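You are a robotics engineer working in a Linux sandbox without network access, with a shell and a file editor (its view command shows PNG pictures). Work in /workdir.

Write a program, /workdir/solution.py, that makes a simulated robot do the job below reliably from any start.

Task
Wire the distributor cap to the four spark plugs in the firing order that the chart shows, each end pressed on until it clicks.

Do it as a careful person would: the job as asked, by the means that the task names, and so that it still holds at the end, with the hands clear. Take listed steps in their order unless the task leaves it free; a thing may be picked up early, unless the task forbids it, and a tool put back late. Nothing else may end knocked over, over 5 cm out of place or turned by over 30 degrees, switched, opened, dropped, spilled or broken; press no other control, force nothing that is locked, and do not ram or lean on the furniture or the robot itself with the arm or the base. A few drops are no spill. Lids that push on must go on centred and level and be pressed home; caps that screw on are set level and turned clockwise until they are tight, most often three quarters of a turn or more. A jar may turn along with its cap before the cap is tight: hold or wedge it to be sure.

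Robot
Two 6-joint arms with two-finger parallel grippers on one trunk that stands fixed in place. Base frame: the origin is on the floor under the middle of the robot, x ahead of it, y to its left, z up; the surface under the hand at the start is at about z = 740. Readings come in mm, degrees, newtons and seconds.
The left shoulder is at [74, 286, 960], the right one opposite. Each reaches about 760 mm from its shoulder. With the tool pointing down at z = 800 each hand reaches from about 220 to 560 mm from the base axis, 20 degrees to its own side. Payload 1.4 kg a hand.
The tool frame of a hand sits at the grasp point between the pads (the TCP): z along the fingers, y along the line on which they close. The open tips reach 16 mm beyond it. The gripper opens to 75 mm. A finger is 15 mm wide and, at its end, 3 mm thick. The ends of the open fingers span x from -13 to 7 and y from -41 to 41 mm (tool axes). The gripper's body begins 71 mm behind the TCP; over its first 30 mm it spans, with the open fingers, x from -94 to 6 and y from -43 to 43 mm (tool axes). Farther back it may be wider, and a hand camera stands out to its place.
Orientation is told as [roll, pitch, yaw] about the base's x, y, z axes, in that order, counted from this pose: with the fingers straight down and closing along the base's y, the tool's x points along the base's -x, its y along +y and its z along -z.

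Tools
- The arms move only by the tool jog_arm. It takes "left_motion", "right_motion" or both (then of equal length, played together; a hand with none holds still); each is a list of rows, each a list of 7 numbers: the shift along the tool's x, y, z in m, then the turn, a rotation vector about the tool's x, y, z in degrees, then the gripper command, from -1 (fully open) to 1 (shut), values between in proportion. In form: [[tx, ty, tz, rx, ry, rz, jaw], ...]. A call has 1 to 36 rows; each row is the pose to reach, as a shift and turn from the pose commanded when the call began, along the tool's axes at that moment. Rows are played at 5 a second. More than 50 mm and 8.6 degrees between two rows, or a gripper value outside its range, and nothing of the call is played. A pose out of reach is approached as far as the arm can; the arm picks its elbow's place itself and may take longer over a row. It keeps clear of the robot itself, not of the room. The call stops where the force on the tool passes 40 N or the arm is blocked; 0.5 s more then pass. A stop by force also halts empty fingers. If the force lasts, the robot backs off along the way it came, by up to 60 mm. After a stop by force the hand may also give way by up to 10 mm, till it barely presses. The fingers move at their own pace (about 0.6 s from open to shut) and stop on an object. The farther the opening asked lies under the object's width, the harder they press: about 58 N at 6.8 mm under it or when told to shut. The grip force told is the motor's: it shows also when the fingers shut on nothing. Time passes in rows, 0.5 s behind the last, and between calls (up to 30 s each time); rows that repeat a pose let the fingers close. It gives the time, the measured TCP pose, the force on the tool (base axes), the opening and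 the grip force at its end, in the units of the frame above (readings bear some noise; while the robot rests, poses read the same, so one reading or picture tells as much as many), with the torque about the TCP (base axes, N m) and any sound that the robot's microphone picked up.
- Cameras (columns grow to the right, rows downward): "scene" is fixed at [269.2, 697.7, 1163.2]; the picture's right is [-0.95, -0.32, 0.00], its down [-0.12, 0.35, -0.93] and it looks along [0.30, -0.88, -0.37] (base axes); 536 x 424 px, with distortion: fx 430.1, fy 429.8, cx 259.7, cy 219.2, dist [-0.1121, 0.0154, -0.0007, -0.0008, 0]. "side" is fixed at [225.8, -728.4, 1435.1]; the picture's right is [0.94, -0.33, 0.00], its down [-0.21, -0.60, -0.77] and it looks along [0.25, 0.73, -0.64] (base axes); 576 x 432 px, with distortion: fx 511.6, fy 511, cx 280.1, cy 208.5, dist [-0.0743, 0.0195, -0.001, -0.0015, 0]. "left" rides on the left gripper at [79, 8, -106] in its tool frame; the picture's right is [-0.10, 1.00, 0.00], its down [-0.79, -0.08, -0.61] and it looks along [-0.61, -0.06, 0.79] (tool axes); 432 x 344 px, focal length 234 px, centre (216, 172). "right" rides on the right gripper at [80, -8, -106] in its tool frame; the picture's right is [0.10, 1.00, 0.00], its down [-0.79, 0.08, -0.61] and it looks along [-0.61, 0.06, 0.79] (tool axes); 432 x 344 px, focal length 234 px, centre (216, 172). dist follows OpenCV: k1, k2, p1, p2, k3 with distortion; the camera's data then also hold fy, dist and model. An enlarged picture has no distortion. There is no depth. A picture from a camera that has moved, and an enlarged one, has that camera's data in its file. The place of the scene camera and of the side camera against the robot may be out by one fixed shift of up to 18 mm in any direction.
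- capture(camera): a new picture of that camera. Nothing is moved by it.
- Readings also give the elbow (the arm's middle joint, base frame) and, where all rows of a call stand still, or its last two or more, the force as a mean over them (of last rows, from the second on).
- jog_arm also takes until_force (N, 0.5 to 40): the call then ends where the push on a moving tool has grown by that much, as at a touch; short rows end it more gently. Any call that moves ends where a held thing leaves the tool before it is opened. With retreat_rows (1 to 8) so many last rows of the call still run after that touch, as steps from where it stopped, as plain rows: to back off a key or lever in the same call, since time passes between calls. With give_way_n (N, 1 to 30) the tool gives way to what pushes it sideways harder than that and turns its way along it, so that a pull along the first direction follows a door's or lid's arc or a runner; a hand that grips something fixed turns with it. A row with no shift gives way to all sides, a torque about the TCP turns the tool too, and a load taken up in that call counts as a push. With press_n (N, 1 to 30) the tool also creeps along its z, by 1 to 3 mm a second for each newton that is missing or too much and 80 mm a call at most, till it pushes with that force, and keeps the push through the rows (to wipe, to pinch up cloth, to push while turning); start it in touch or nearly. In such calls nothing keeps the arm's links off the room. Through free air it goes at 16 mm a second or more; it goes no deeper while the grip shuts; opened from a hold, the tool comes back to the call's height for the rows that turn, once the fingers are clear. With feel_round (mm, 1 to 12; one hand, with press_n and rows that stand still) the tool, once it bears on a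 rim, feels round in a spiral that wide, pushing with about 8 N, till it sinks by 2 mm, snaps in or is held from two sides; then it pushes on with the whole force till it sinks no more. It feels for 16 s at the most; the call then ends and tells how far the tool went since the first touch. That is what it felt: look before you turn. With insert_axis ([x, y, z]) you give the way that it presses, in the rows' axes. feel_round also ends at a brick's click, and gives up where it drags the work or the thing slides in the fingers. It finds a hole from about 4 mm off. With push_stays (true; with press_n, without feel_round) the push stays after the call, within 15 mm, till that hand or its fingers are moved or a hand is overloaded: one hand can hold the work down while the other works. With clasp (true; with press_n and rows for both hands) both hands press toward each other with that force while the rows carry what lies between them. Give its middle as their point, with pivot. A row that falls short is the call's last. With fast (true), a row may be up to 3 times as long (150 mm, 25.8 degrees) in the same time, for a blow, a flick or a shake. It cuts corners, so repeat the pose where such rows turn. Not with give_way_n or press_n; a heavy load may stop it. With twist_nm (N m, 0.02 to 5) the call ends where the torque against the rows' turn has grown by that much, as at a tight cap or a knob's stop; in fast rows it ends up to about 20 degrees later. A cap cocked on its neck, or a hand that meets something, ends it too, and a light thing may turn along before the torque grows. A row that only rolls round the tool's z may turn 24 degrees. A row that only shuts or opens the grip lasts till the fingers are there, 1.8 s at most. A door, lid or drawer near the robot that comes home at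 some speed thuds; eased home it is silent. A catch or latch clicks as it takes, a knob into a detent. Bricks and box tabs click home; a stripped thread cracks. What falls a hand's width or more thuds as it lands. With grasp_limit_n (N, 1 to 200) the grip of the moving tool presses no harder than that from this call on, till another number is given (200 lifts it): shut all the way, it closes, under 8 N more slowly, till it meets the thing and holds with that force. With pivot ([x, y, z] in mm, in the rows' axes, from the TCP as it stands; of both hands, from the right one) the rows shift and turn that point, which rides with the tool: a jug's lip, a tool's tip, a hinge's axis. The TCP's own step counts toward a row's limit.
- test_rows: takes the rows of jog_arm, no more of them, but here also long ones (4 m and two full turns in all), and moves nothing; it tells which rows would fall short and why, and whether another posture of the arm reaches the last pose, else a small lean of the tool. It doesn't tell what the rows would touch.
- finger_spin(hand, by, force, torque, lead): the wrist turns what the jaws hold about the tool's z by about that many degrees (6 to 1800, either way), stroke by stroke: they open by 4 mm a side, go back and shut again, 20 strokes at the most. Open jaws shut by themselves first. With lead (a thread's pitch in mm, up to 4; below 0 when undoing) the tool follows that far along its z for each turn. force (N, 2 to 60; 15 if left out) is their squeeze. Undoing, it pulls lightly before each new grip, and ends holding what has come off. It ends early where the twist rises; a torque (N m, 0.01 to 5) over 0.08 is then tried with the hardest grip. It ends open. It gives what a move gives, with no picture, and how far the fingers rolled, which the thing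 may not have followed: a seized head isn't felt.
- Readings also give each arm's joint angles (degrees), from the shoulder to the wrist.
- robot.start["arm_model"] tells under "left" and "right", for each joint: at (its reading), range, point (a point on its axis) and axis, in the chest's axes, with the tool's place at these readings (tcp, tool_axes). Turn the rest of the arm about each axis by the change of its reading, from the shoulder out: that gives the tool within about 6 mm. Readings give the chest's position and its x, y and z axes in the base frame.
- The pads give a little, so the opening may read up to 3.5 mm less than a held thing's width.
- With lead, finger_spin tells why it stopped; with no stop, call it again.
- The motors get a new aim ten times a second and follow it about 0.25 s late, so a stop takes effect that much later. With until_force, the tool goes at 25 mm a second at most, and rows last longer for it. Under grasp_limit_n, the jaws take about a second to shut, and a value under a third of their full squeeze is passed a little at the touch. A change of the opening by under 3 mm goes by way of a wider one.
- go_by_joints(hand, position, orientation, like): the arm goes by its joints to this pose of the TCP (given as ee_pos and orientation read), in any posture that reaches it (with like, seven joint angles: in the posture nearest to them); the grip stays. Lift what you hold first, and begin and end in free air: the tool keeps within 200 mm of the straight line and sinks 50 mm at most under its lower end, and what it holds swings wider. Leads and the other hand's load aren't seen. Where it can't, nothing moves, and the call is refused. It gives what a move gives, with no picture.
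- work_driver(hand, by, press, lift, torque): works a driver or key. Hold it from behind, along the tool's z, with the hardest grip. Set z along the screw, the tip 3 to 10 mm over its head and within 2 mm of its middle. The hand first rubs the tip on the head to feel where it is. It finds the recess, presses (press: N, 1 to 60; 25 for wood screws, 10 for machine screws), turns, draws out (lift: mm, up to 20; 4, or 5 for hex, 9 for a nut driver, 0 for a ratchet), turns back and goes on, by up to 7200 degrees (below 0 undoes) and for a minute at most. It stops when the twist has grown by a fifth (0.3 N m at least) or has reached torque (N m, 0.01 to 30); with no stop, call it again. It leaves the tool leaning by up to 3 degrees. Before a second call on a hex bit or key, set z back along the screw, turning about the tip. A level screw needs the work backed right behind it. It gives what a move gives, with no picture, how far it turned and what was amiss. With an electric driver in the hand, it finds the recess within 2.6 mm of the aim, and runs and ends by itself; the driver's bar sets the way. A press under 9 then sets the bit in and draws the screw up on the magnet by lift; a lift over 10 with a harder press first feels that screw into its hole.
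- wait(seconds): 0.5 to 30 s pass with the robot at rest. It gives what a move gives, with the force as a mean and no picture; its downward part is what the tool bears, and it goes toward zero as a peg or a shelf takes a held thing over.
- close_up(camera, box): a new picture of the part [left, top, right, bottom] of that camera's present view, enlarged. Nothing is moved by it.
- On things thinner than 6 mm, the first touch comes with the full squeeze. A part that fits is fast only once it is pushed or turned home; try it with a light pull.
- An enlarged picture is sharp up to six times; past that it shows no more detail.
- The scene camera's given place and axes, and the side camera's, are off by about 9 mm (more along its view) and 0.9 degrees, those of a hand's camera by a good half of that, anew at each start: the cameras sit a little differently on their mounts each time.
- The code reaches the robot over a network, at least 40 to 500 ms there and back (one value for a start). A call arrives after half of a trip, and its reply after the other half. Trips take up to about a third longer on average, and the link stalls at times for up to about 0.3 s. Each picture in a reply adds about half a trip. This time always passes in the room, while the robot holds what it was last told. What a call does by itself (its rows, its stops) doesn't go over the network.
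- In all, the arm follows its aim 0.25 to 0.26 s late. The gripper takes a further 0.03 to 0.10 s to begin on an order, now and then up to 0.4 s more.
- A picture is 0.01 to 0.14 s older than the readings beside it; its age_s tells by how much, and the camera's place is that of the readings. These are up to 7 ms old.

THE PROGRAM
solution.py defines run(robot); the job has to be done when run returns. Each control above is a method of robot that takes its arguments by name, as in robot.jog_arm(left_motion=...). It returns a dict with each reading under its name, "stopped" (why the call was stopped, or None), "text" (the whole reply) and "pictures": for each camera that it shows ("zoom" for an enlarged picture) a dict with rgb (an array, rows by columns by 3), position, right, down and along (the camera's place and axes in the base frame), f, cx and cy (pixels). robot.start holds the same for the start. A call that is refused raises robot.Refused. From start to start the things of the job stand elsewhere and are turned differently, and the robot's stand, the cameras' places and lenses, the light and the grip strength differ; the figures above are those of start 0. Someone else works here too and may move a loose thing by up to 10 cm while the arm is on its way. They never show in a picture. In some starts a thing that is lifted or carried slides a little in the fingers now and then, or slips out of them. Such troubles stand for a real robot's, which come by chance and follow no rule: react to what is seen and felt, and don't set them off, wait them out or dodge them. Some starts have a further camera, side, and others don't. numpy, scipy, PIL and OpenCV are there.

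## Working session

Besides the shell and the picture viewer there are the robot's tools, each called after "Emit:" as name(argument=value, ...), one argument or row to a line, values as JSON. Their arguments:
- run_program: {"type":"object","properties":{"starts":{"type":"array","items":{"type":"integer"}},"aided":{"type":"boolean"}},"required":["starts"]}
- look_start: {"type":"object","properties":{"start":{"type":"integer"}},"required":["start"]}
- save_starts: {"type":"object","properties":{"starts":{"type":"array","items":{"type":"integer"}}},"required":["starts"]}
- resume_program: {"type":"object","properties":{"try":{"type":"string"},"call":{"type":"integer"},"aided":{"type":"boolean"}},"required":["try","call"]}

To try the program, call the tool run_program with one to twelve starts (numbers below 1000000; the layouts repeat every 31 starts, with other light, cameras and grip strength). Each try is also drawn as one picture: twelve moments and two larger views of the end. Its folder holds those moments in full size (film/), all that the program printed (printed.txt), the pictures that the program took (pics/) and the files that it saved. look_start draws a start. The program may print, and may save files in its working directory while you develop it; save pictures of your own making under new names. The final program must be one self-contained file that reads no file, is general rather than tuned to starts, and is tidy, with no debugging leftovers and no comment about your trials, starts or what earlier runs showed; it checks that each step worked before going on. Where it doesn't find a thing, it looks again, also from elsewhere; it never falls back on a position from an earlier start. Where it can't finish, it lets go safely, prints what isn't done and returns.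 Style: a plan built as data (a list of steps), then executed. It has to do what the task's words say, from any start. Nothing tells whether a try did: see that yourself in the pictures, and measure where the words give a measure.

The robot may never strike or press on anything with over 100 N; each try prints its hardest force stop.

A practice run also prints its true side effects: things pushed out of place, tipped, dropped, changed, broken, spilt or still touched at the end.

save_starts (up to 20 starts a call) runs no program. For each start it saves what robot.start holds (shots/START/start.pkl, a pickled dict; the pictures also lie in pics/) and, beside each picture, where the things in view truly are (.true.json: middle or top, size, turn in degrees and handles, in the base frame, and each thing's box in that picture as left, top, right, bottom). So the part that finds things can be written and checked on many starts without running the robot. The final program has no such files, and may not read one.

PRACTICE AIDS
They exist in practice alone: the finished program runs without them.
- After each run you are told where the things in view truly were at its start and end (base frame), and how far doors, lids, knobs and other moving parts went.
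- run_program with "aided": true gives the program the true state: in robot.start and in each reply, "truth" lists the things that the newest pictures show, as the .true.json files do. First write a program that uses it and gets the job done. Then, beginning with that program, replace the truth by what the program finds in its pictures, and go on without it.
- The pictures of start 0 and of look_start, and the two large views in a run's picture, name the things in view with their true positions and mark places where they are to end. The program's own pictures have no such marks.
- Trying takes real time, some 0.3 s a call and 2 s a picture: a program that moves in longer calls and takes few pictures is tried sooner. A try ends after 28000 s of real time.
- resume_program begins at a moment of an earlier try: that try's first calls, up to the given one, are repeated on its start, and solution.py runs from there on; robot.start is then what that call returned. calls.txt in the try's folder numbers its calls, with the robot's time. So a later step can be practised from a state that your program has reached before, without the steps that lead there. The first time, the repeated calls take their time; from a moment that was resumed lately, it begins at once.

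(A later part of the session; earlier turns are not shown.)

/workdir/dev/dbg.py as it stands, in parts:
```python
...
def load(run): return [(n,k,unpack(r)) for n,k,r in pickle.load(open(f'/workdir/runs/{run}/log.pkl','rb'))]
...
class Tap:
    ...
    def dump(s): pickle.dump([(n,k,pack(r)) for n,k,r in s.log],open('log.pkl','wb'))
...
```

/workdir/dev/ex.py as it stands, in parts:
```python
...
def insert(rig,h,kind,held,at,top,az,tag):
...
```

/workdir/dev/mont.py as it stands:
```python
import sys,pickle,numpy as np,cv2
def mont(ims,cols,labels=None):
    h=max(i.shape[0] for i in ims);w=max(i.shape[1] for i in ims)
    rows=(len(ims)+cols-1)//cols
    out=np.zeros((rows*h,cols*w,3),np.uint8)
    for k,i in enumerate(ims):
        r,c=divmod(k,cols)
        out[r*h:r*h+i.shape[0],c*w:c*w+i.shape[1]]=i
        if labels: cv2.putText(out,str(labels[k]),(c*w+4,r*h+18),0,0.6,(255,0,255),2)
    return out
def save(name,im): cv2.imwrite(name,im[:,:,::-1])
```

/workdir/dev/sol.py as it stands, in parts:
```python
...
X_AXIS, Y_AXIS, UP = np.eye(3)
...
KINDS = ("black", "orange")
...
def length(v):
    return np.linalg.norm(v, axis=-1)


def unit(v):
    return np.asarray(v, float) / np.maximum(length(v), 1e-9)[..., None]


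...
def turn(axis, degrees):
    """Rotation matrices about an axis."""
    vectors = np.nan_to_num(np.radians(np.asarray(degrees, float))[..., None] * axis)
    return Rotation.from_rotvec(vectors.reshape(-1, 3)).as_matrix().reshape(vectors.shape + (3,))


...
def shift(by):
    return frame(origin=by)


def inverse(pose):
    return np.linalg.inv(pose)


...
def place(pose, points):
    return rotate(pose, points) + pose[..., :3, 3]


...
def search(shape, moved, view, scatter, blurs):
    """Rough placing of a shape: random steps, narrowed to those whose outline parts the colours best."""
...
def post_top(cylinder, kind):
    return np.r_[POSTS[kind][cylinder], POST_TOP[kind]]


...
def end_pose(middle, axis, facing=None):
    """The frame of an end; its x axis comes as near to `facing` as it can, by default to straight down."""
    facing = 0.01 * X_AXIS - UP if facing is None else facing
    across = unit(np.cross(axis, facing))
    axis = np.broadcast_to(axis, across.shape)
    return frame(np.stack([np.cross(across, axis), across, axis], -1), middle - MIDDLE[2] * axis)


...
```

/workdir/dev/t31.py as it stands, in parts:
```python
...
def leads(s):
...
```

View /workdir/runs/025_start58/film.png

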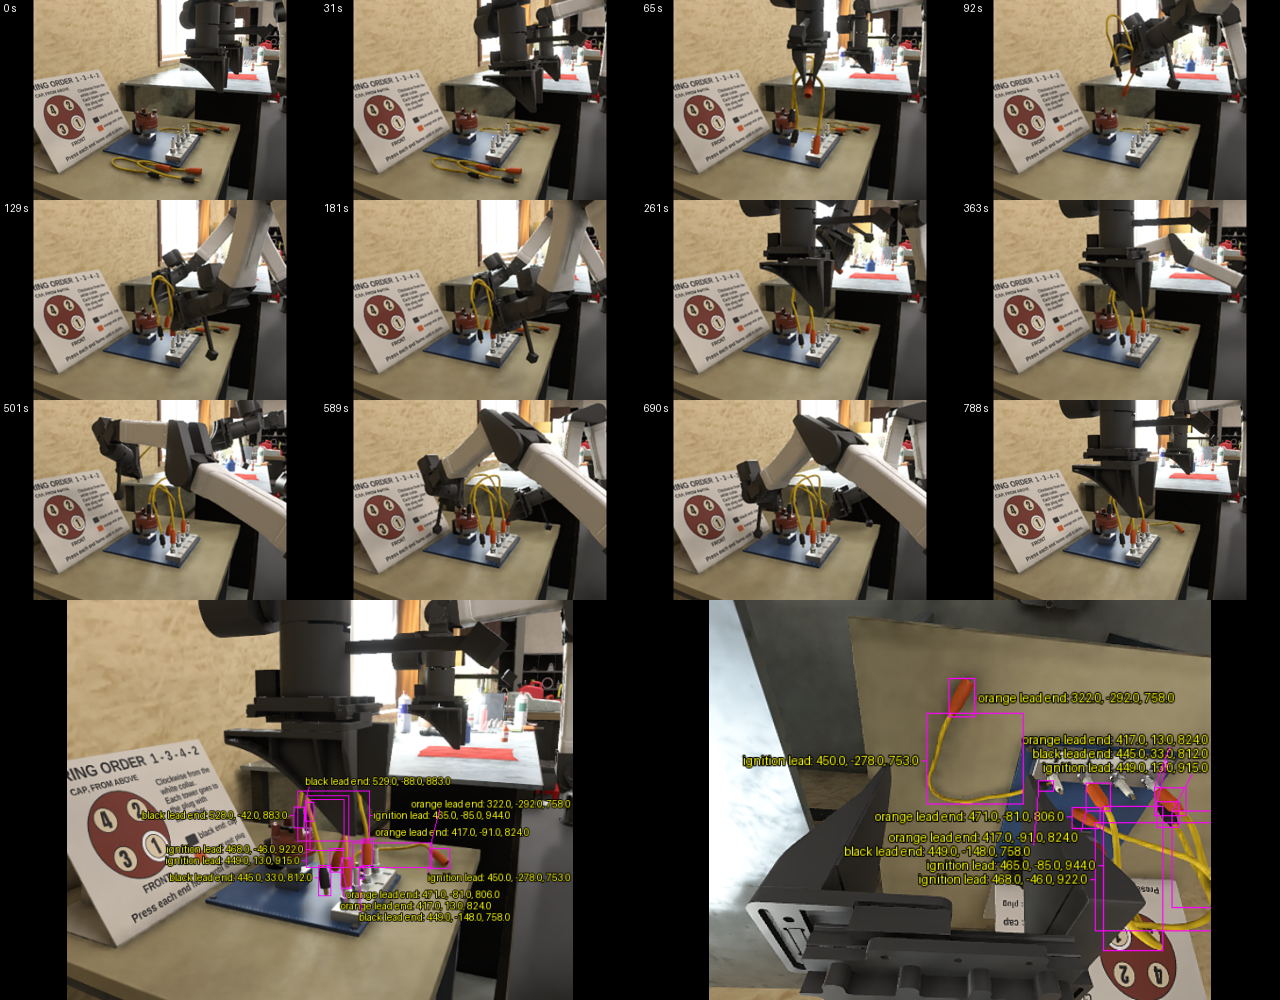

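```bash
cd /workdir && sed -n 12,50p runs/025_start58/notes.txt | cut -c1-260; ls runs/025_start58 | grep "^d0[2-5]" | head -40; cat dev/dm.py; cat dev/raw.py; ls runs/025_start58/pics | head -40
```

```text
[19] == pick_up (1,) t 29.2
[21]   ends black [([-234.0, 183.0, 7.0], 0.76)]
[21]   ends orange [([-143.0, 151.0, 9.0], 0.74), ([-230.0, 134.0, 8.0], 0.6)]
[22]   ends black [([-233.0, -217.0, 7.0], 0.89), ([-168.0, -162.0, 7.0], 0.58), ([-141.0, 187.0, 9.0], 0.9)]
[22]   ends orange [([-246.0, -263.0, 8.0], 1.0), ([-161.0, -208.0, 8.0], 0.62), ([-222.0, 128.0, 8.0], 0.65)]
[24]   ends black [([-229.0, 187.0, 6.0], 0.83)]
[24]   ends orange [([-136.0, 155.0, 8.0], 0.83), ([-225.0, 139.0, 6.0], 0.91)]
[25]   ends black [([-233.0, -217.0, 8.0], 0.99), ([-169.0, -160.0, 8.0], 0.89)]
[25]   ends orange [([-156.0, -206.0, 7.0], 1.0)]
[25]   chose left orange [-135.9  155.2    8.1] heading -2 cost 2.2
[27]   ends orange [([-138.0, 152.0, 5.0], 0.97)]
[27]   room [22.5 10.5]
[30]   locate look_closely 1.0 step [-1.1  1.6  1.  -0.4 -0.9  0. ] at [419.9  85.8 746.8] axis [1.0, -0.05, 0.01]
[34]   shut left orange middle in tool [-2.7 -5.6 13.4]
[35]   width 15.7 slant 70
[37] == share (1,) t 59.4
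[37]   minimise [-196.  260.  270.   52.  -74.  134.   75.] cost 2.39 -> 0.08 0.7s
[37]   minimise [-196.  260.  270.   52.  -74.  134.   75.] cost 2.39 -> 0.08 0.7s
[40]   expect [417.5 135.6 928.8] [0.21, -0.39, 0.9] true [('b', [410.0, 147.0, 922.0], 28), ('o', [355.0, 193.0, 1013.0], 53)]
[41]   locate find_hanging_end 0.5 step [ 7.7  1.5 -2.5  0.4  1.3 -0. ] at [400.3 175.8 852.4] axis [0.08, -0.44, 0.9]
[41]   locate find_hanging_end 0.13 step [-1.2  1.8 -2.2  0.3  4.5  0. ] at [425.3 172.9 970.7] axis [-0.61, 0.0, 0.8]
[41]   locate find_hanging_end 0.1 step [ 0.8  0.6 -1.1 -0.5  1.2 -0. ] at [457.5  86.5 823.5] axis [-0.43, 0.41, 0.8]
[41]   locate find_hanging_end 0.2 step [ 0.9 -0.6  0.5  1.7 -2.2  0. ] at [356.3 125.8 974.4] axis [-0.44, 0.43, 0.79]
[41]   locate find_hanging_end 0.11 step [ 1.4 -2.6  0.3  2.5 -2.3 -0. ] at [401.3 108.8 957. ] axis [0.75, -0.11, 0.65]
[42]   locate find_hanging_end 0.98 step [-11.  -19.6   1.    3.3   2.1  -0. ] at [394.6 177.4 874.4] axis [0.04, -0.06, 1.0]
[42]   locate find_hanging_end 0.94 step [-3.1 27.5  8.9  3.6 -1.1  0. ] at [415.4 145.9 924.6] axis [0.3, -0.27, 0.91]
[42]   locate find_hanging_end 0.14 step [ 0.7 -1.4  2.5 -1.1 -0.1 -0. ] at [ 358.4  189.1 1039.6] axis [-0.0, 0.66, 0.75]
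[42]   tri [394.6 186.9 873. ] [-0.02, -0.18, 0.98] tilt 10 miss 13.2
[42]   tri [387.2 201.1 899.6] [0.12, -0.54, 0.83] tilt 34 miss 83.0
[42]   found [394.6 186.9 873. ] [-0.02, -0.18, 0.98]
[42]   minimise [-196.  260.  270.   52.  -73.  125.   74.] cost 0.08 -> 0.06 0.6s
[44]   locate look_closely 0.98 step [ 7.9  0.6  4.8  1.3  2.  -0. ] at [394.6 178.2 876.3] axis [-0.05, -0.21, 0.98]
[46]   locate look_closely 0.96 step [-3.   4.  -0.1 -0.2 -0.5 -0. ] at [399.  180.4 876.9] axis [-0.04, -0.21, 0.98]
[48]   locate look_closely 0.94 step [-16.2   3.9   0.9   2.    5.3  -0. ] at [405.2 195.3 881.2] axis [-0.09, -0.29, 0.95]
[50]   locate look_closely 0.91 step [-4.5 -3.9 -1.1 -0.4  1.4 -0. ] at [402.7 200.9 881.5] axis [-0.09, -0.31, 0.95]
[50]   shut right black middle in tool [-3.   7.3  1.4]
[51]   width 15.5 slant 72
[51] == carry (1,) t 86.5
[51]   minimise [-0. -4.  1.  3.  3. -5. -4. -2. -1.  0.  2.  3.] cost 0.69 -> 0.03 1.3s
d030_007_look_closely.jpg
d041_008_find_hanging_end.jpg
d041_009_find_hanging_end.jpg
d041_010_find_hanging_end.jpg
d041_011_find_hanging_end.jpg
d041_012_find_hanging_end.jpg
d042_013_find_hanging_end.jpg
d042_014_find_hanging_end.jpg
d042_015_find_hanging_end.jpg
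d044_016_look_closely.jpg
d046_017_look_closely.jpg
d048_018_look_closely.jpg
d050_019_look_closely.jpg
d057_020_board.jpg
d057_021_line_up.jpg
d059_022_board.jpg
d059_023_line_up.jpg
import sys,glob,os,re;sys.path.insert(0,'/workdir/dev')
from mont import *
# dm.py RUN cols scale regex [a-b]
run=sorted(glob.glob(f'/workdir/runs/{sys.argv[1]}'))[-1];cols=int(sys.argv[2]);sc=float(sys.argv[3])
fs=[f for f in sorted(glob.glob(run+'/d*.jpg')) if re.search(sys.argv[4],os.path.basename(f))]
if len(sys.argv)>5:
    sel=set()
    for a in sys.argv[5:]:
        x,_,y=a.partition('-');sel|=set(range(int(x),int(y or x)+1))
    fs=[f for f in fs if int(os.path.basename(f)[1:4]) in sel]
ims=[cv2.imread(f)[:,:,::-1] for f in fs]
ims=[cv2.resize(i,(int(432*sc),int(i.shape[0]*432*sc/i.shape[1])),interpolation=cv2.INTER_AREA if 432*sc<=i.shape[1] else cv2.INTER_CUBIC) for i in ims]
save('/workdir/view/a.png',mont(ims,cols,[os.path.basename(f)[1:4]+os.path.basename(f)[8:-4][:9] for f in fs]))
import sys;sys.path.insert(0,'/workdir/dev')
from dbg import *
import glob
# raw.py cols scale RUN:k,k ...
ims=[];lab=[]
for a in sys.argv[3:]:
    run,ks=a.split(':');run=sorted(glob.glob('/workdir/runs/'+run))[-1].split('/')[-1];L=pickle.load(open(f'/workdir/runs/{run}/log.pkl','rb'))
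    for k in ks.split(','):
        x,_,y=k.partition('-')
        for j in range(int(x),int(y or x)+1):
            if L[j][0]=='jog_arm':continue
            for nm,p in unpack(L[j][2]).get('pictures',{}).items():
                sc=float(sys.argv[2]);im=p['rgb'];ims.append(cv2.resize(im,(int(432*sc),int(344*sc)),interpolation=cv2.INTER_CUBIC if sc>1 else cv2.INTER_AREA));lab.append(f'{run.split("start")[1]}:{j} {nm}')
save('/workdir/view/a.png',mont(ims,int(sys.argv[1]),lab))
000_left.json
000_left.png
000_right.json
000_right.png
000_scene.json
000_scene.png
000_side.json
000_side.png
001_scene.json
001_scene.png
002_side.json
002_side.png
003_left.json
003_left.png
004_right.json
004_right.png
008_right.json
008_right.png
010_right.json
010_right.png
013_right.json
013_right.png
017_left.json
017_left.png
019_left.json
019_left.png
022_left.json
022_left.png
026_left.json
026_left.png
027_right.json
027_right.png
029_left.json
029_left.png
030_right.json
030_right.png
034_left.json
034_left.png
037_zoom.json
037_zoom.png
```

```bash
cd /workdir && export OMP_NUM_THREADS=1 && python3 dev/raw.py 3 1.3 '025_start58:21,24,27,30,41,42'
```

```text
(no output)
```

View /workdir/view/a.png

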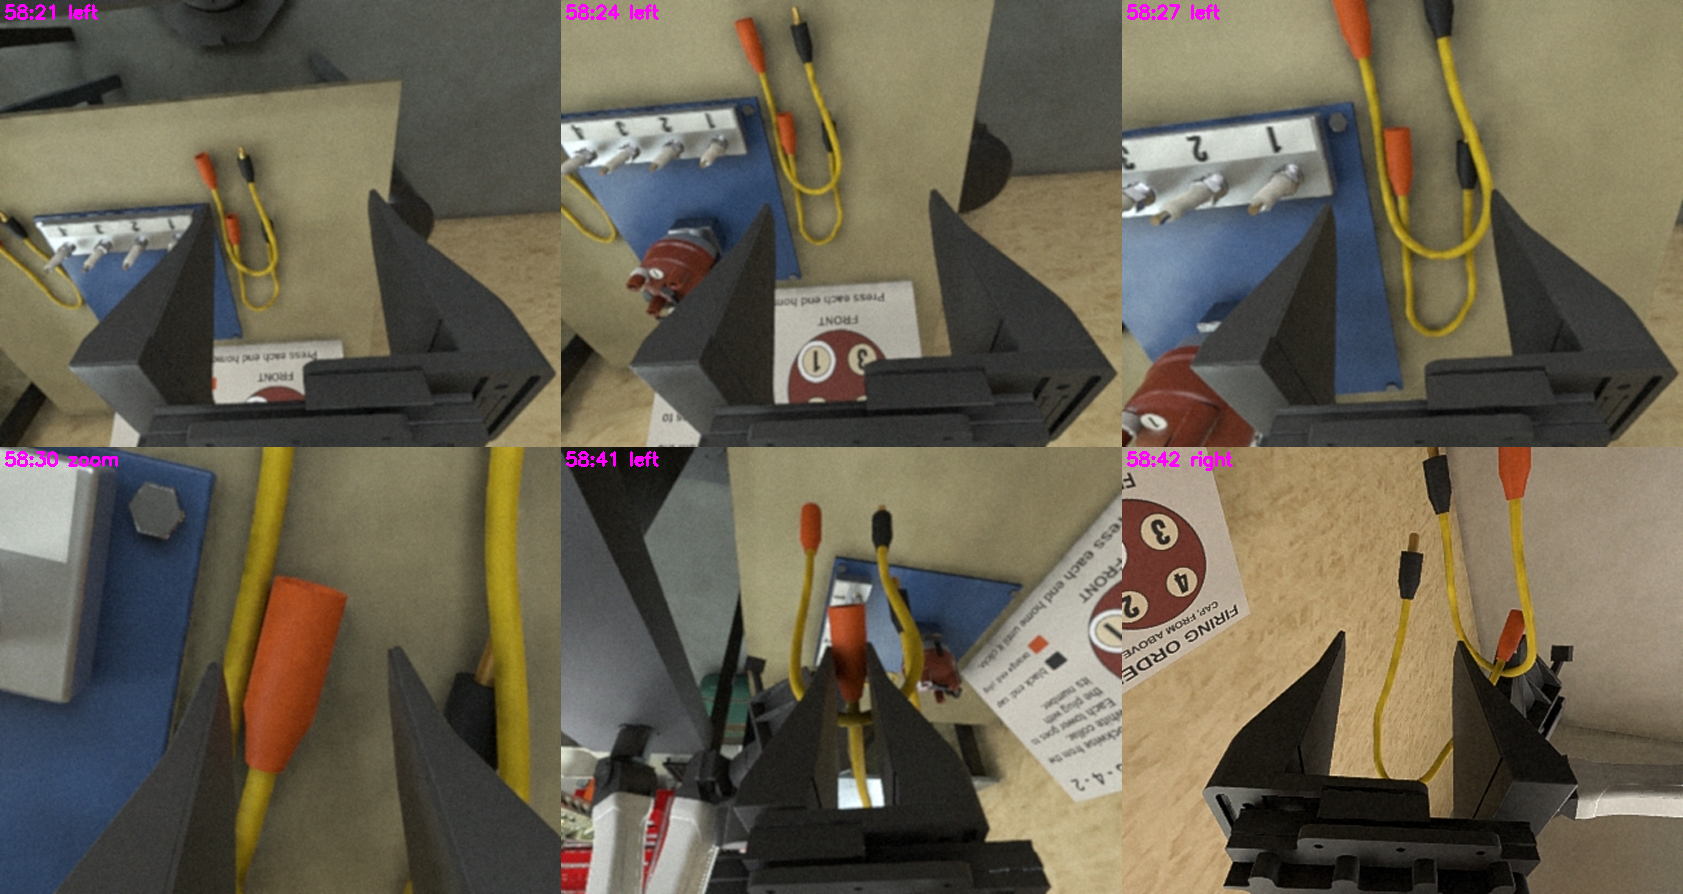

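```bash
cd /workdir && export OMP_NUM_THREADS=1 && cat > dev/t38.py <<'EOF'
import sys;sys.path.insert(0,'/workdir/dev')
from t31 import *
def mids(s):
    found={}
    for f in glob.glob(f'shots/{s}/pics/*.true.json'):
        for t in json.load(open(f))['things']:
            if t['name'].startswith('ignition'):found[tuple(t['centre'])]=t
    return list(found.values())
def curve(l):
    b,o=place(l['black'],MIDDLE),place(l['orange'],MIDDLE);ax=unit(l['black'][:3,2]+l['orange'][:3,2]);c=(b+o)/2;w=(b-o)/2
    t=np.linspace(0,np.pi,9)
    return np.array([b+ax*d for d in np.arange(-23,130,5)]+[c+ax*(135+27*np.sin(a))+w*np.cos(a) for a in t]+[o+ax*d for d in np.arange(130,-24,-5)])
if __name__=='__main__':
  for s in range(31):
    L=leads(s);M=mids(s)
    def mid(l):
        p=curve(l).mean(0);return min(M,key=lambda m:length(np.array(m['centre'])[:2]-p[:2]))
    for i,j in itertools.combinations(range(len(L)),2):
        d=length(curve(L[i])[:,None,:2]-curve(L[j])[None,:,:2]).min()
        if d<14:
            rel=lambda a,b:place(inverse(end_pose((place(a['black'],MIDDLE)+place(a['orange'],MIDDLE))/2,a['black'][:3,2])@shift(MIDDLE)),[place(b[k],MIDDLE) for k in KINDS])[:,[2,1]].round().astype(int).tolist()
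            print(s,i,j,'gap',round(d),'z',mid(L[i])['centre'][2],mid(L[j])['centre'][2],'j in i',rel(L[i],L[j]),'i in j',rel(L[j],L[i]),'endz',[round(place(L[q][k],MIDDLE)[2]) for q in(i,j) for k in KINDS])
  print(M[0])
EOF
python3 dev/t38.py
```

```text
7 2 3 gap 2 z 751.0 747.0 j in i [[38, -76], [94, -104]] i in j [[92, 126], [12, 71]] endz [755, 749, 753, 749]
8 2 3 gap 1 z 745.0 753.0 j in i [[-119, -35], [-86, -69]] i in j [[126, -19], [93, -53]] endz [748, 749, 749, 749]
9 0 1 gap 5 z 745.0 745.0 j in i [[149, -2], [174, -43]] i in j [[-117, 121], [-140, 79]] endz [748, 749, 748, 749]
9 2 3 gap 2 z 745.0 745.0 j in i [[-75, -44], [-60, -87]] i in j [[89, 66], [77, 20]] endz [748, 749, 748, 749]
10 0 1 gap 1 z 745.0 745.0 j in i [[-70, -98], [-42, -137]] i in j [[128, 81], [100, 42]] endz [748, 749, 748, 749]
11 0 1 gap 3 z 745.0 746.0 j in i [[137, -5], [129, -52]] i in j [[-139, 34], [-133, -14]] endz [748, 749, 749, 749]
13 2 3 gap 4 z 745.0 745.0 j in i [[133, 6], [163, -31]] i in j [[-92, 121], [-122, 84]] endz [748, 749, 748, 749]
14 0 1 gap 2 z 747.0 745.0 j in i [[-83, -34], [-65, -79]] i in j [[101, 52], [80, -6]] endz [748, 750, 748, 749]
15 0 1 gap 1 z 753.0 745.0 j in i [[121, -21], [165, -40]] i in j [[-8, 153], [-52, 133]] endz [749, 749, 748, 749]
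16 0 1 gap 0 z 745.0 756.0 j in i [[-90, -34], [-67, -75]] i in j [[107, 29], [84, -13]] endz [748, 749, 748, 749]
18 2 3 gap 10 z 745.0 745.0 j in i [[-19, -78], [-3, -124]] i in j [[49, 115], [37, 69]] endz [749, 749, 748, 749]
19 0 1 gap 2 z 748.0 747.0 j in i [[21, -88], [35, -109]] i in j [[49, 113], [22, 79]] endz [749, 749, 749, 749]
20 2 3 gap 1 z 745.0 748.0 j in i [[-98, -4], [-111, -51]] i in j [[89, 75], [101, 29]] endz [748, 749, 749, 749]
21 0 1 gap 2 z 748.0 745.0 j in i [[98, 31], [110, -16]] i in j [[-97, 40], [-108, -7]] endz [749, 749, 749, 749]
21 2 3 gap 2 z 745.0 745.0 j in i [[-142, -33], [-119, -76]] i in j [[151, 13], [131, -29]] endz [748, 749, 748, 749]
22 0 1 gap 9 z 745.0 745.0 j in i [[-77, -104], [-53, -145]] i in j [[131, 96], [107, 54]] endz [748, 749, 748, 749]
23 2 3 gap 6 z 745.0 745.0 j in i [[180, -8], [204, -50]] i in j [[-140, 142], [-164, 101]] endz [748, 749, 748, 749]
24 2 3 gap 4 z 745.0 745.0 j in i [[159, 32], [199, 0]] i in j [[-104, 146], [-142, 117]] endz [748, 749, 750, 749]
26 0 1 gap 1 z 752.0 745.0 j in i [[101, 49], [130, 10]] i in j [[-98, 62], [-125, 22]] endz [749, 749, 748, 749]
26 2 3 gap 2 z 747.0 745.0 j in i [[-64, -49], [-37, -89]] i in j [[98, 61], [60, 2]] endz [748, 750, 749, 749]
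27 0 1 gap 1 z 745.0 755.0 j in i [[-96, 5], [-89, -44]] i in j [[98, 29], [91, -19]] endz [748, 749, 748, 750]
28 0 1 gap 9 z 745.0 745.0 j in i [[-63, -74], [-48, -120]] i in j [[88, 100], [75, 53]] endz [748, 749, 748, 749]
{'name': 'ignition lead', 'centre': [521.0, 224.0, 745.0], 'corners': [[587.0, 229.0, 744.0], [445.0, 255.0, 749.0], [441.0, 207.0, 749.0], [583.0, 198.0, 744.0]], 'top_z': 749.0, 'box': [278, 150, 318, 202]}
```

```bash
cd /workdir && export OMP_NUM_THREADS=1 && sed -n 317,392p runs/025_start58/notes.txt | cut -c1-200 | grep -v "force\|!!" ; python3 dev/dm.py '025_start58' 4 1.0 'board|line_up' 271 277 288 321 354 392
```

```text
[265] == carry (4,) t 429.9
[265]   minimise [  6. -16.   3.   0.  -2.   0.  -6.  -5.   1.  -1.   8.   3.] cost 28.76 -> 0.16 1.2s
[269] == line_up (4, 'black') t 440.8
[271]   sight left Shape True 0.54 [ 1.6  0.2  0.2 -0.   0.1  0.5]
[271]   locate line_up 0.58 step [-2.7 -0.1 -0.7 -0.1  2.2 -0. ] at [574.2 -41.6 917.4] axis [0.0, -0.04, 1.0]
[271]   held [ 2.9 -0.1 -5.5] slant 77 tip [-5.1 -1.1 21.9] true ([574.0, -41.0, 918.0], 1) bearing -84
[271] == line_up (4, 'orange') t 440.8
[273]   sight right Shape True 0.55 [ 0.4 -0.8 -1.1 -0.  -0.3  0.1]
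[273]   locate line_up 0.85 step [-1.1  0.1  0.2 -0.3  1.3 -0. ] at [ 417.8 -143.6  875.3] axis [0.01, 0.01, 1.0]
[273]   held [-2.9  0.1  7.2] slant 63 tip [ 3.3  1.  31.3] true ([420.0, -141.0, 875.0], 2) bearing 26
[273] == enter (4, 'black') t 440.8
[277]   sight left Shape True 0.39 [ 1.  -0.1 -0.1  0.   0.   0.4]
[277]   locate line_up 0.61 step [-0.2  0.  -0.1  0.1  0.3  0. ] at [575.  -45.5 901.5] axis [-0.01, -0.01, 1.0]
[277]   held [ 3.  -0.1 -5.6] slant 77 tip [-0.   0.   6.4] true ([575.0, -45.0, 902.0], 2) bearing -84
[277]   tip [-0.   0.   6.4]
[278]   tip [ 0.9 -2.2 -2.5]
[283]   sight left Shape True 0.43 [ 2.3  0.4 -0.6  0.2 -0.6  0.5]
[283]   locate line_up 0.61 step [-0.8  0.  -0.4 -0.   0.9  0. ] at [574.8 -43.6 901.9] axis [0.01, -0.01, 1.0]
[283]   held [ 3.6 -0.  -6.4] slant 78 tip [-1.2  0.3  7. ] true ([575.0, -44.0, 903.0], 2) bearing -84
[283]   tip [-1.2  0.3  7. ]
[284]   tip [ 0.2 -0.9 -2.6]
[288]   sight left Shape True 0.4 [-0.4  0.2  0.9  0.1 -0.3  0.1]
[288]   locate line_up 0.6 step [-0.5  0.1 -0.3  0.3  0.8  0. ] at [575.7 -45.8 902.8] axis [-0.01, -0.02, 1.0]
[288]   held [ 3.9  0.1 -6.8] slant 79 tip [0.7 1.9 7.5] true ([577.0, -46.0, 904.0], 3) bearing -84
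[288]   tip [0.7 1.9 7.5]
[289]   tip [ 2.4 -0.5 -3.3]
[289] == enter (4, 'orange') t 467.3
[292]   sight right Shape True 0.52 [-1.1 -0.  -0.5 -0.  -0.1  0.2]
[292]   locate line_up 0.9 step [-0.2  0.   0.  -0.   0.6  0. ] at [ 415.3 -145.   851.7] axis [0.01, 0.01, 1.0]
[292]   held [-2.9  0.1  7. ] slant 64 tip [-0.5 -0.1  7.1] true ([417.0, -143.0, 851.0], 2) bearing 26
[292]   tip [-0.5 -0.1  7.1]
[293]   tip [ -3.3   0.3 -10.1]
[293] == press (4, 'black') t 473.7
[293]   tip [ 2.7 -0.6 -3.3]
[293]   tip [ 2.7 -0.6 -3.3]
[302]   tip [ 6.3 -1.7 -4.5]
[302] TROUBLE press (4, 'black') the black end did not click
[302] == recover () t 490.6
[308] == pick_up (4,) t 500.4
[308] == share (4,) t 500.4
[308] == carry (4,) t 500.4
[309] TROUBLE carry (4,) the arm is stretched
[309] == recover () t 501.5
[310] == pick_up (4,) t 503.1
[310] == share (4,) t 503.1
[310] == carry (4,) t 503.1
[314] == line_up (4, 'black') t 510.6
[316]   sight left Shape True 0.56 [-0.3 -1.6  1.6 -0.1 -0.2 -0.4]
[316]   locate line_up 0.6 step [-0.4 -0.1 -0.2 -0.1  0.7  0. ] at [576.3 -43.4 920.5] axis [-0.0, -0.01, 1.0]
[316]   held [ 4.2  0.  -7.2] slant 80 tip [-2.4  1.6 25.2] true ([576.0, -45.0, 922.0], 4) bearing -86
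[316] == line_up (4, 'orange') t 510.6
[318]   sight right Shape True 0.55 [ 0.1 -0.5 -1.3  0.  -0.2 -0. ]
[318]   locate line_up 0.81 step [-0.   0.2 -0.  -0.1  1.3  0. ] at [ 419.3 -143.4  874.5] axis [0.01, 0.01, 1.0]
[318]   held [-2.8  0.3  7. ] slant 65 tip [ 4.1  0.5 30.3] true ([421.0, -141.0, 874.0], 0) bearing 20
[318] == enter (4, 'black') t 510.6
[321]   sight left Shape True 0.42 [-0.   0.9 -0.3  0.1 -0.2  0.3]
[321]   locate line_up 0.56 step [-0.5  0.1 -0.3 -0.1  0.3 -0. ] at [576.3 -44.5 901.2] axis [0.01, -0.01, 1.0]
[321]   held [ 4.6  0.1 -7.6] slant 80 tip [-0.7  1.7  5.8] true ([577.0, -46.0, 903.0], 4) bearing -86
[321]   tip [-0.7  1.7  5.8]
[322]   tip [-0.3 -0.2 -3.9]
[322] == enter (4, 'orange') t 519.7
[325]   sight right Shape True 0.54 [-0.2  0.8  0.1  0.2  0.1  0.1]
[325]   locate line_up 0.79 step [ 0.8  0.   0.2  0.1 -2.2  0. ] at [ 416.9 -144.7  851.1] axis [-0.03, -0.01, 1.0]
[325]   locate line_up 0.79 step [-0.1 -0.   0.   0.  -0.1 -0. ] at [ 416.9 -144.8  851.1] axis [-0.03, -0.01, 1.0]
[325]   held [-3.3  0.3  7.7] slant 63 tip [ 1.7 -0.5  6.3] true ([418.0, -143.0, 850.0], 0) bearing 20
[325]   tip [ 1.7 -0.5  6.3]
```

View /workdir/view/a.png

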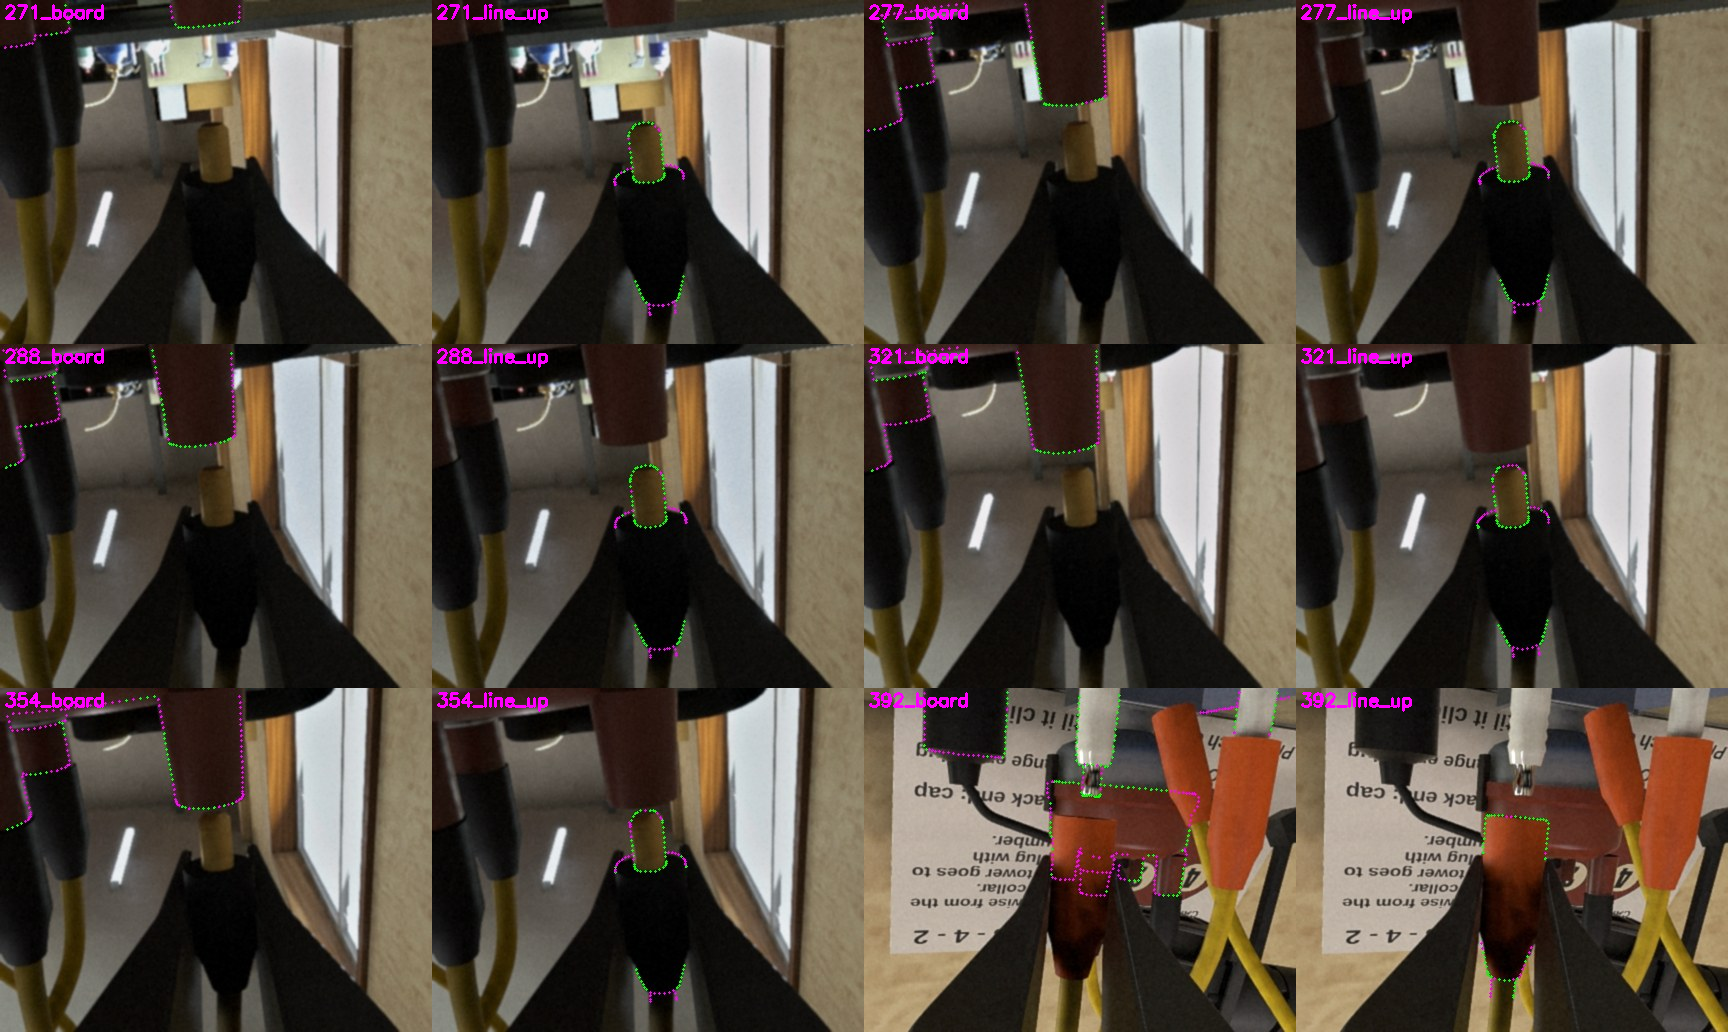

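```bash
cd /workdir && export OMP_NUM_THREADS=1 && cat dev/dbg.py | head -80; cat > dev/t39.py <<'EOF'
import sys;sys.path.insert(0,'/workdir/dev')
from dbg import *
import glob,re
B=pickle.load(open('dev/boards.pkl','rb'))
def nums(s):return np.array([float(x) for x in re.findall(r'-?\d+\.?\d*',s)])
rows=[]
for run in sorted(sum([glob.glob(f'runs/{p}') for p in sys.argv[1:]],[])):
    s=int(run.split('start')[1]);b=B[s%31];bx=min((451.5,501.5,551.5),key=lambda x:abs(x-b[0]));by=-65 if b[1]>-110 else -165
    shut={};cnt={};cur=None
    for l in open(run+'/notes.txt'):
        m=re.search(r"== (\w+) \((\d), '(\w+)'\)",l)
        if m:cur=int(m[2]),m[3]
        m=re.search(r'shut \w+ (\w+) middle in tool (\[.*\])',l)
        if m:shut[m[1]]=[nums(m[2])];k=m[1];cnt[k]=0
        m=re.search(r'width [\d.]+ slant (\d+)',l)
        if m:shut[k].append(float(m[1]))
        m=re.search(r'locate line_up ([\d.]+).*axis (\[.*\])',l)
        if m:ax=nums(m[2]);su=float(m[1])
        m=re.search(r'held (\[.*?\]) slant (\d+) tip (\[.*?\]) true \((\[.*?\]), (\d+)\) bearing (-?\d+)',l)
        if m:
            c,k=cur;R=turn(UP,float(m[6]));est=nums(m[3])+23*ax@R;true=(nums(m[4])-[bx,by,740]-post_top(c,k))@R
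            rows.append((s,c,k=='orange',cnt[k],*(est-true),*(nums(m[1])-shut[k][0])[[0,2]],float(m[2])-shut[k][1],float(m[5]),su,shut[k][1],nums(m[3])[2]));cnt[k]+=1
rows=np.array(rows,float);np.set_printoptions(linewidth=200,precision=1,suppress=True)
print('cols: err xyz, d_hold x z, d_slant, true tilt')
for k in(0,1):
  for c in(1,3,4,2,None):
    for n in((1,) if c else range(6)):
        r=rows[(rows[:,2]==k)&(rows[:,3]==n)&((rows[:,1]==c)|(c is None))]
        if len(r):print(KINDS[k],c,n,len(r),'mean',r[:,4:11].mean(0),'sd',r[:,4:11].std(0),'corr err x~dz',np.corrcoef(r[:,4],r[:,8])[0,1].round(2),'slope',np.polyfit(r[:,8],r[:,4],1).round(2))
pickle.dump(rows,open('/tmp/rows.pkl','wb'))
EOF
python3 dev/t39.py '023_*' '024_*' '025_*'
```

```text
import sys,pickle,time,copy;sys.path.insert(0,'/workdir/dev')
from sol import *
import sol
from mont import mont,save
np.set_printoptions(suppress=True,precision=1,linewidth=200)
def pack(r):
    r=dict(r)
    if r.get('pictures'): r['pictures']={k:{**p,'rgb':cv2.imencode('.png',p['rgb'])[1]} for k,p in r['pictures'].items()}
    return r
def unpack(r):
    r=dict(r)
    if r.get('pictures'): r['pictures']={k:{**p,'rgb':p['rgb'] if p['rgb'].ndim==3 else cv2.imdecode(p['rgb'],1)} for k,p in r['pictures'].items()}
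    return r
def load(run): return [(n,k,unpack(r)) for n,k,r in pickle.load(open(f'/workdir/runs/{run}/log.pkl','rb'))]
_f=None
def note(*a):
    global _f
    if _f is None:_f=open('notes.txt','w')
    print(*a,file=_f,flush=True)
def image(view,sc=2): return cv2.resize(np.clip(view.rgb,0,255).astype(np.uint8),None,fx=sc,fy=sc,interpolation=cv2.INTER_CUBIC)
def overlay(im,view,shape,pose,sc=2,reach=3):
    p,n,k=shape.outline(view,pose)
    if len(p):
        w=place(pose,p);o,wt=match_edges(view,w,n,k,reach)
        for u,a,b in zip(view.project(w),o,wt):
            cv2.circle(im,tuple(int(round(x*4)) for x in (u+.5)*sc-.5),4,(0,255,0) if b>.5 and abs(a)<1.2 else (255,0,255),-1,shift=2)
    return im
def draw(view,shape,pose,sc=2): return overlay(image(view,sc),view,shape,pose,sc)
def truth_end(t):
    a=np.radians(t['yaw']+90);return end_pose(np.array(t['centre'],float),np.array([np.cos(a),np.sin(a),0]))
class Tap:
    """records every call; answers the first n calls from an earlier log"""
    def __init__(s,robot,run=None,n=0):
        s.old=load(run)[:n+1] if run else [('start',{},robot.start)]
        s._r=robot;s.start=s.old[0][2];s.Refused=getattr(robot,'Refused',KeyError);s.log=[s.old[0]]
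    def __getattr__(s,name):
        def g(**kw):
            k=len(s.log)
            if k<len(s.old):
                assert s.old[k][0]==name,(k,name,s.old[k][0])
                r=s.old[k][2]
            else:
                if s._r is None: raise StopIteration
                r=getattr(s._r,name)(**kw)
            s.log.append((name,kw,r));return r
        return g
    def dump(s): pickle.dump([(n,k,pack(r)) for n,k,r in s.log],open('log.pkl','wb'))
def cases(run):
    L=load(run)
    for c in pickle.load(open(f'/workdir/runs/{run}/cases.pkl','rb')):
        c['calls']=[v[0] for v in c['views']];c['hand']=c['views'][0][1];c['truth']=L[c['calls'][0]][2].get('truth',[]);c['run']=run
        c['views']=[View(list(L[k][2]['pictures'].values())[0],p,b) for k,h,p,b in c['views']]
        yield c
cols: err xyz, d_hold x z, d_slant, true tilt
black 1 1 36 mean [-0.3 -0.1 -1.3 -0.9  0.  -0.2  1.1] sd [7.7 3.2 0.4 1.  0.8 1.1 1.2] corr err x~dz 0.27 slope [ 2.5 -0.4]
black 3 1 35 mean [ 0.9 -0.5 -1.1  0.5 -0.5  0.7  0.7] sd [11.5  3.5  2.8  1.7  0.7  1.   1. ] corr err x~dz 0.24 slope [3.8 2.7]
black 4 1 32 mean [ 1.3 -0.5 -1.3 -0.4 -0.3  0.2  0.7] sd [8.6 0.8 0.6 1.2 0.9 1.  0.8] corr err x~dz 0.12 slope [1.2 1.6]
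black 2 1 30 mean [-0.9  0.4 -1.7 -0.2 -0.7  0.8  0.8] sd [8.6 0.6 0.6 1.1 0.9 1.7 0.7] corr err x~dz -0.03 slope [-0.2 -1. ]
black None 0 133 mean [-5.8  2.1  9.3 -0.4 -0.1  0.   1.3] sd [17.4 17.1 17.5  1.2  0.8  1.1  0.9] corr err x~dz -0.07 slope [-1.7 -6. ]
black None 1 133 mean [ 0.3 -0.2 -1.3 -0.3 -0.4  0.4  0.8] sd [9.3 2.5 1.5 1.4 0.9 1.3 0.9] corr err x~dz 0.15 slope [1.6 0.8]
black None 2 31 mean [ 1.5  0.1 -1.6 -0.4 -0.7  0.7  1.5] sd [3.3 0.9 1.1 1.4 1.3 2.  1.3] corr err x~dz 0.49 slope [1.3 2.4]
black None 3 16 mean [ 2.9  0.1 -1.4 -1.  -0.4  0.5  2. ] sd [4.2 0.9 0.8 1.1 1.4 1.9 1.8] corr err x~dz 0.48 slope [1.5 3.5]
black None 4 12 mean [ 2.3  0.4 -1.3 -0.7 -0.8  0.7  2.2] sd [4.9 0.5 0.9 1.3 1.4 1.7 2. ] corr err x~dz 0.56 slope [2.  3.8]
black None 5 12 mean [ 2.7  0.2 -1.6 -0.8 -0.8  0.8  2. ] sd [5.  0.8 1.3 1.4 1.6 2.3 1.2] corr err x~dz 0.61 slope [1.9 4.2]
orange 1 1 37 mean [ 2.1 -1.6 -1.2 -0.4  1.1  0.5  1.9] sd [4.3 7.2 0.5 1.  2.  2.6 0.9] corr err x~dz 0.21 slope [0.5 1.6]
orange 3 1 35 mean [-1.6 -0.6 -1.2 -0.1 -0.4  1.5  1.6] sd [6.9 4.9 0.3 0.8 0.7 2.5 1.2] corr err x~dz 0.05 slope [ 0.5 -1.4]
orange 4 1 32 mean [-2.3 -0.5 -1.1  0.3 -1.   1.8  1.2] sd [7.2 4.9 0.4 1.6 1.4 2.3 1.5] corr err x~dz -0.13 slope [-0.7 -3. ]
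orange 2 1 29 mean [ 0.6  0.1  0.6 -0.3 -0.1  0.8  1.7] sd [ 6.1 11.6  9.1  1.   1.3  2.3  1.6] corr err x~dz -0.07 slope [-0.3  0.6]
orange None 0 138 mean [-0.2  1.6  5.3 -0.  -0.2  1.   2.3] sd [10.2 15.9 17.4  1.1  1.4  2.1  1.9] corr err x~dz 0.03 slope [ 0.2 -0.1]
orange None 1 133 mean [-0.3 -0.7 -0.8 -0.1 -0.1  1.1  1.6] sd [6.4 7.5 4.3 1.2 1.6 2.5 1.3] corr err x~dz 0.14 slope [ 0.6 -0.2]
orange None 2 28 mean [ 2.5 -1.7 -1.2 -0.4  0.6  1.   2.1] sd [5.6 7.4 0.6 1.5 2.6 2.9 1.2] corr err x~dz 0.16 slope [0.3 2.2]
orange None 3 15 mean [ 2.5 -0.2 -1.4 -0.3  1.2  0.6  2.1] sd [3.8 1.2 0.6 1.9 3.8 3.6 1.2] corr err x~dz 0.68 slope [0.7 1.7]
orange None 4 11 mean [ 2.5 -0.1 -1.  -0.7  1.6  0.2  2.8] sd [3.2 0.6 0.6 1.7 3.5 3.3 1.9] corr err x~dz 0.68 slope [0.6 1.6]
orange None 5 9 mean [ 2.2  0.1 -1.2 -0.8  0.9  1.2  3.1] sd [3.4 0.5 0.3 1.5 2.7 3.2 3.1] corr err x~dz 0.71 slope [0.9 1.4]
```

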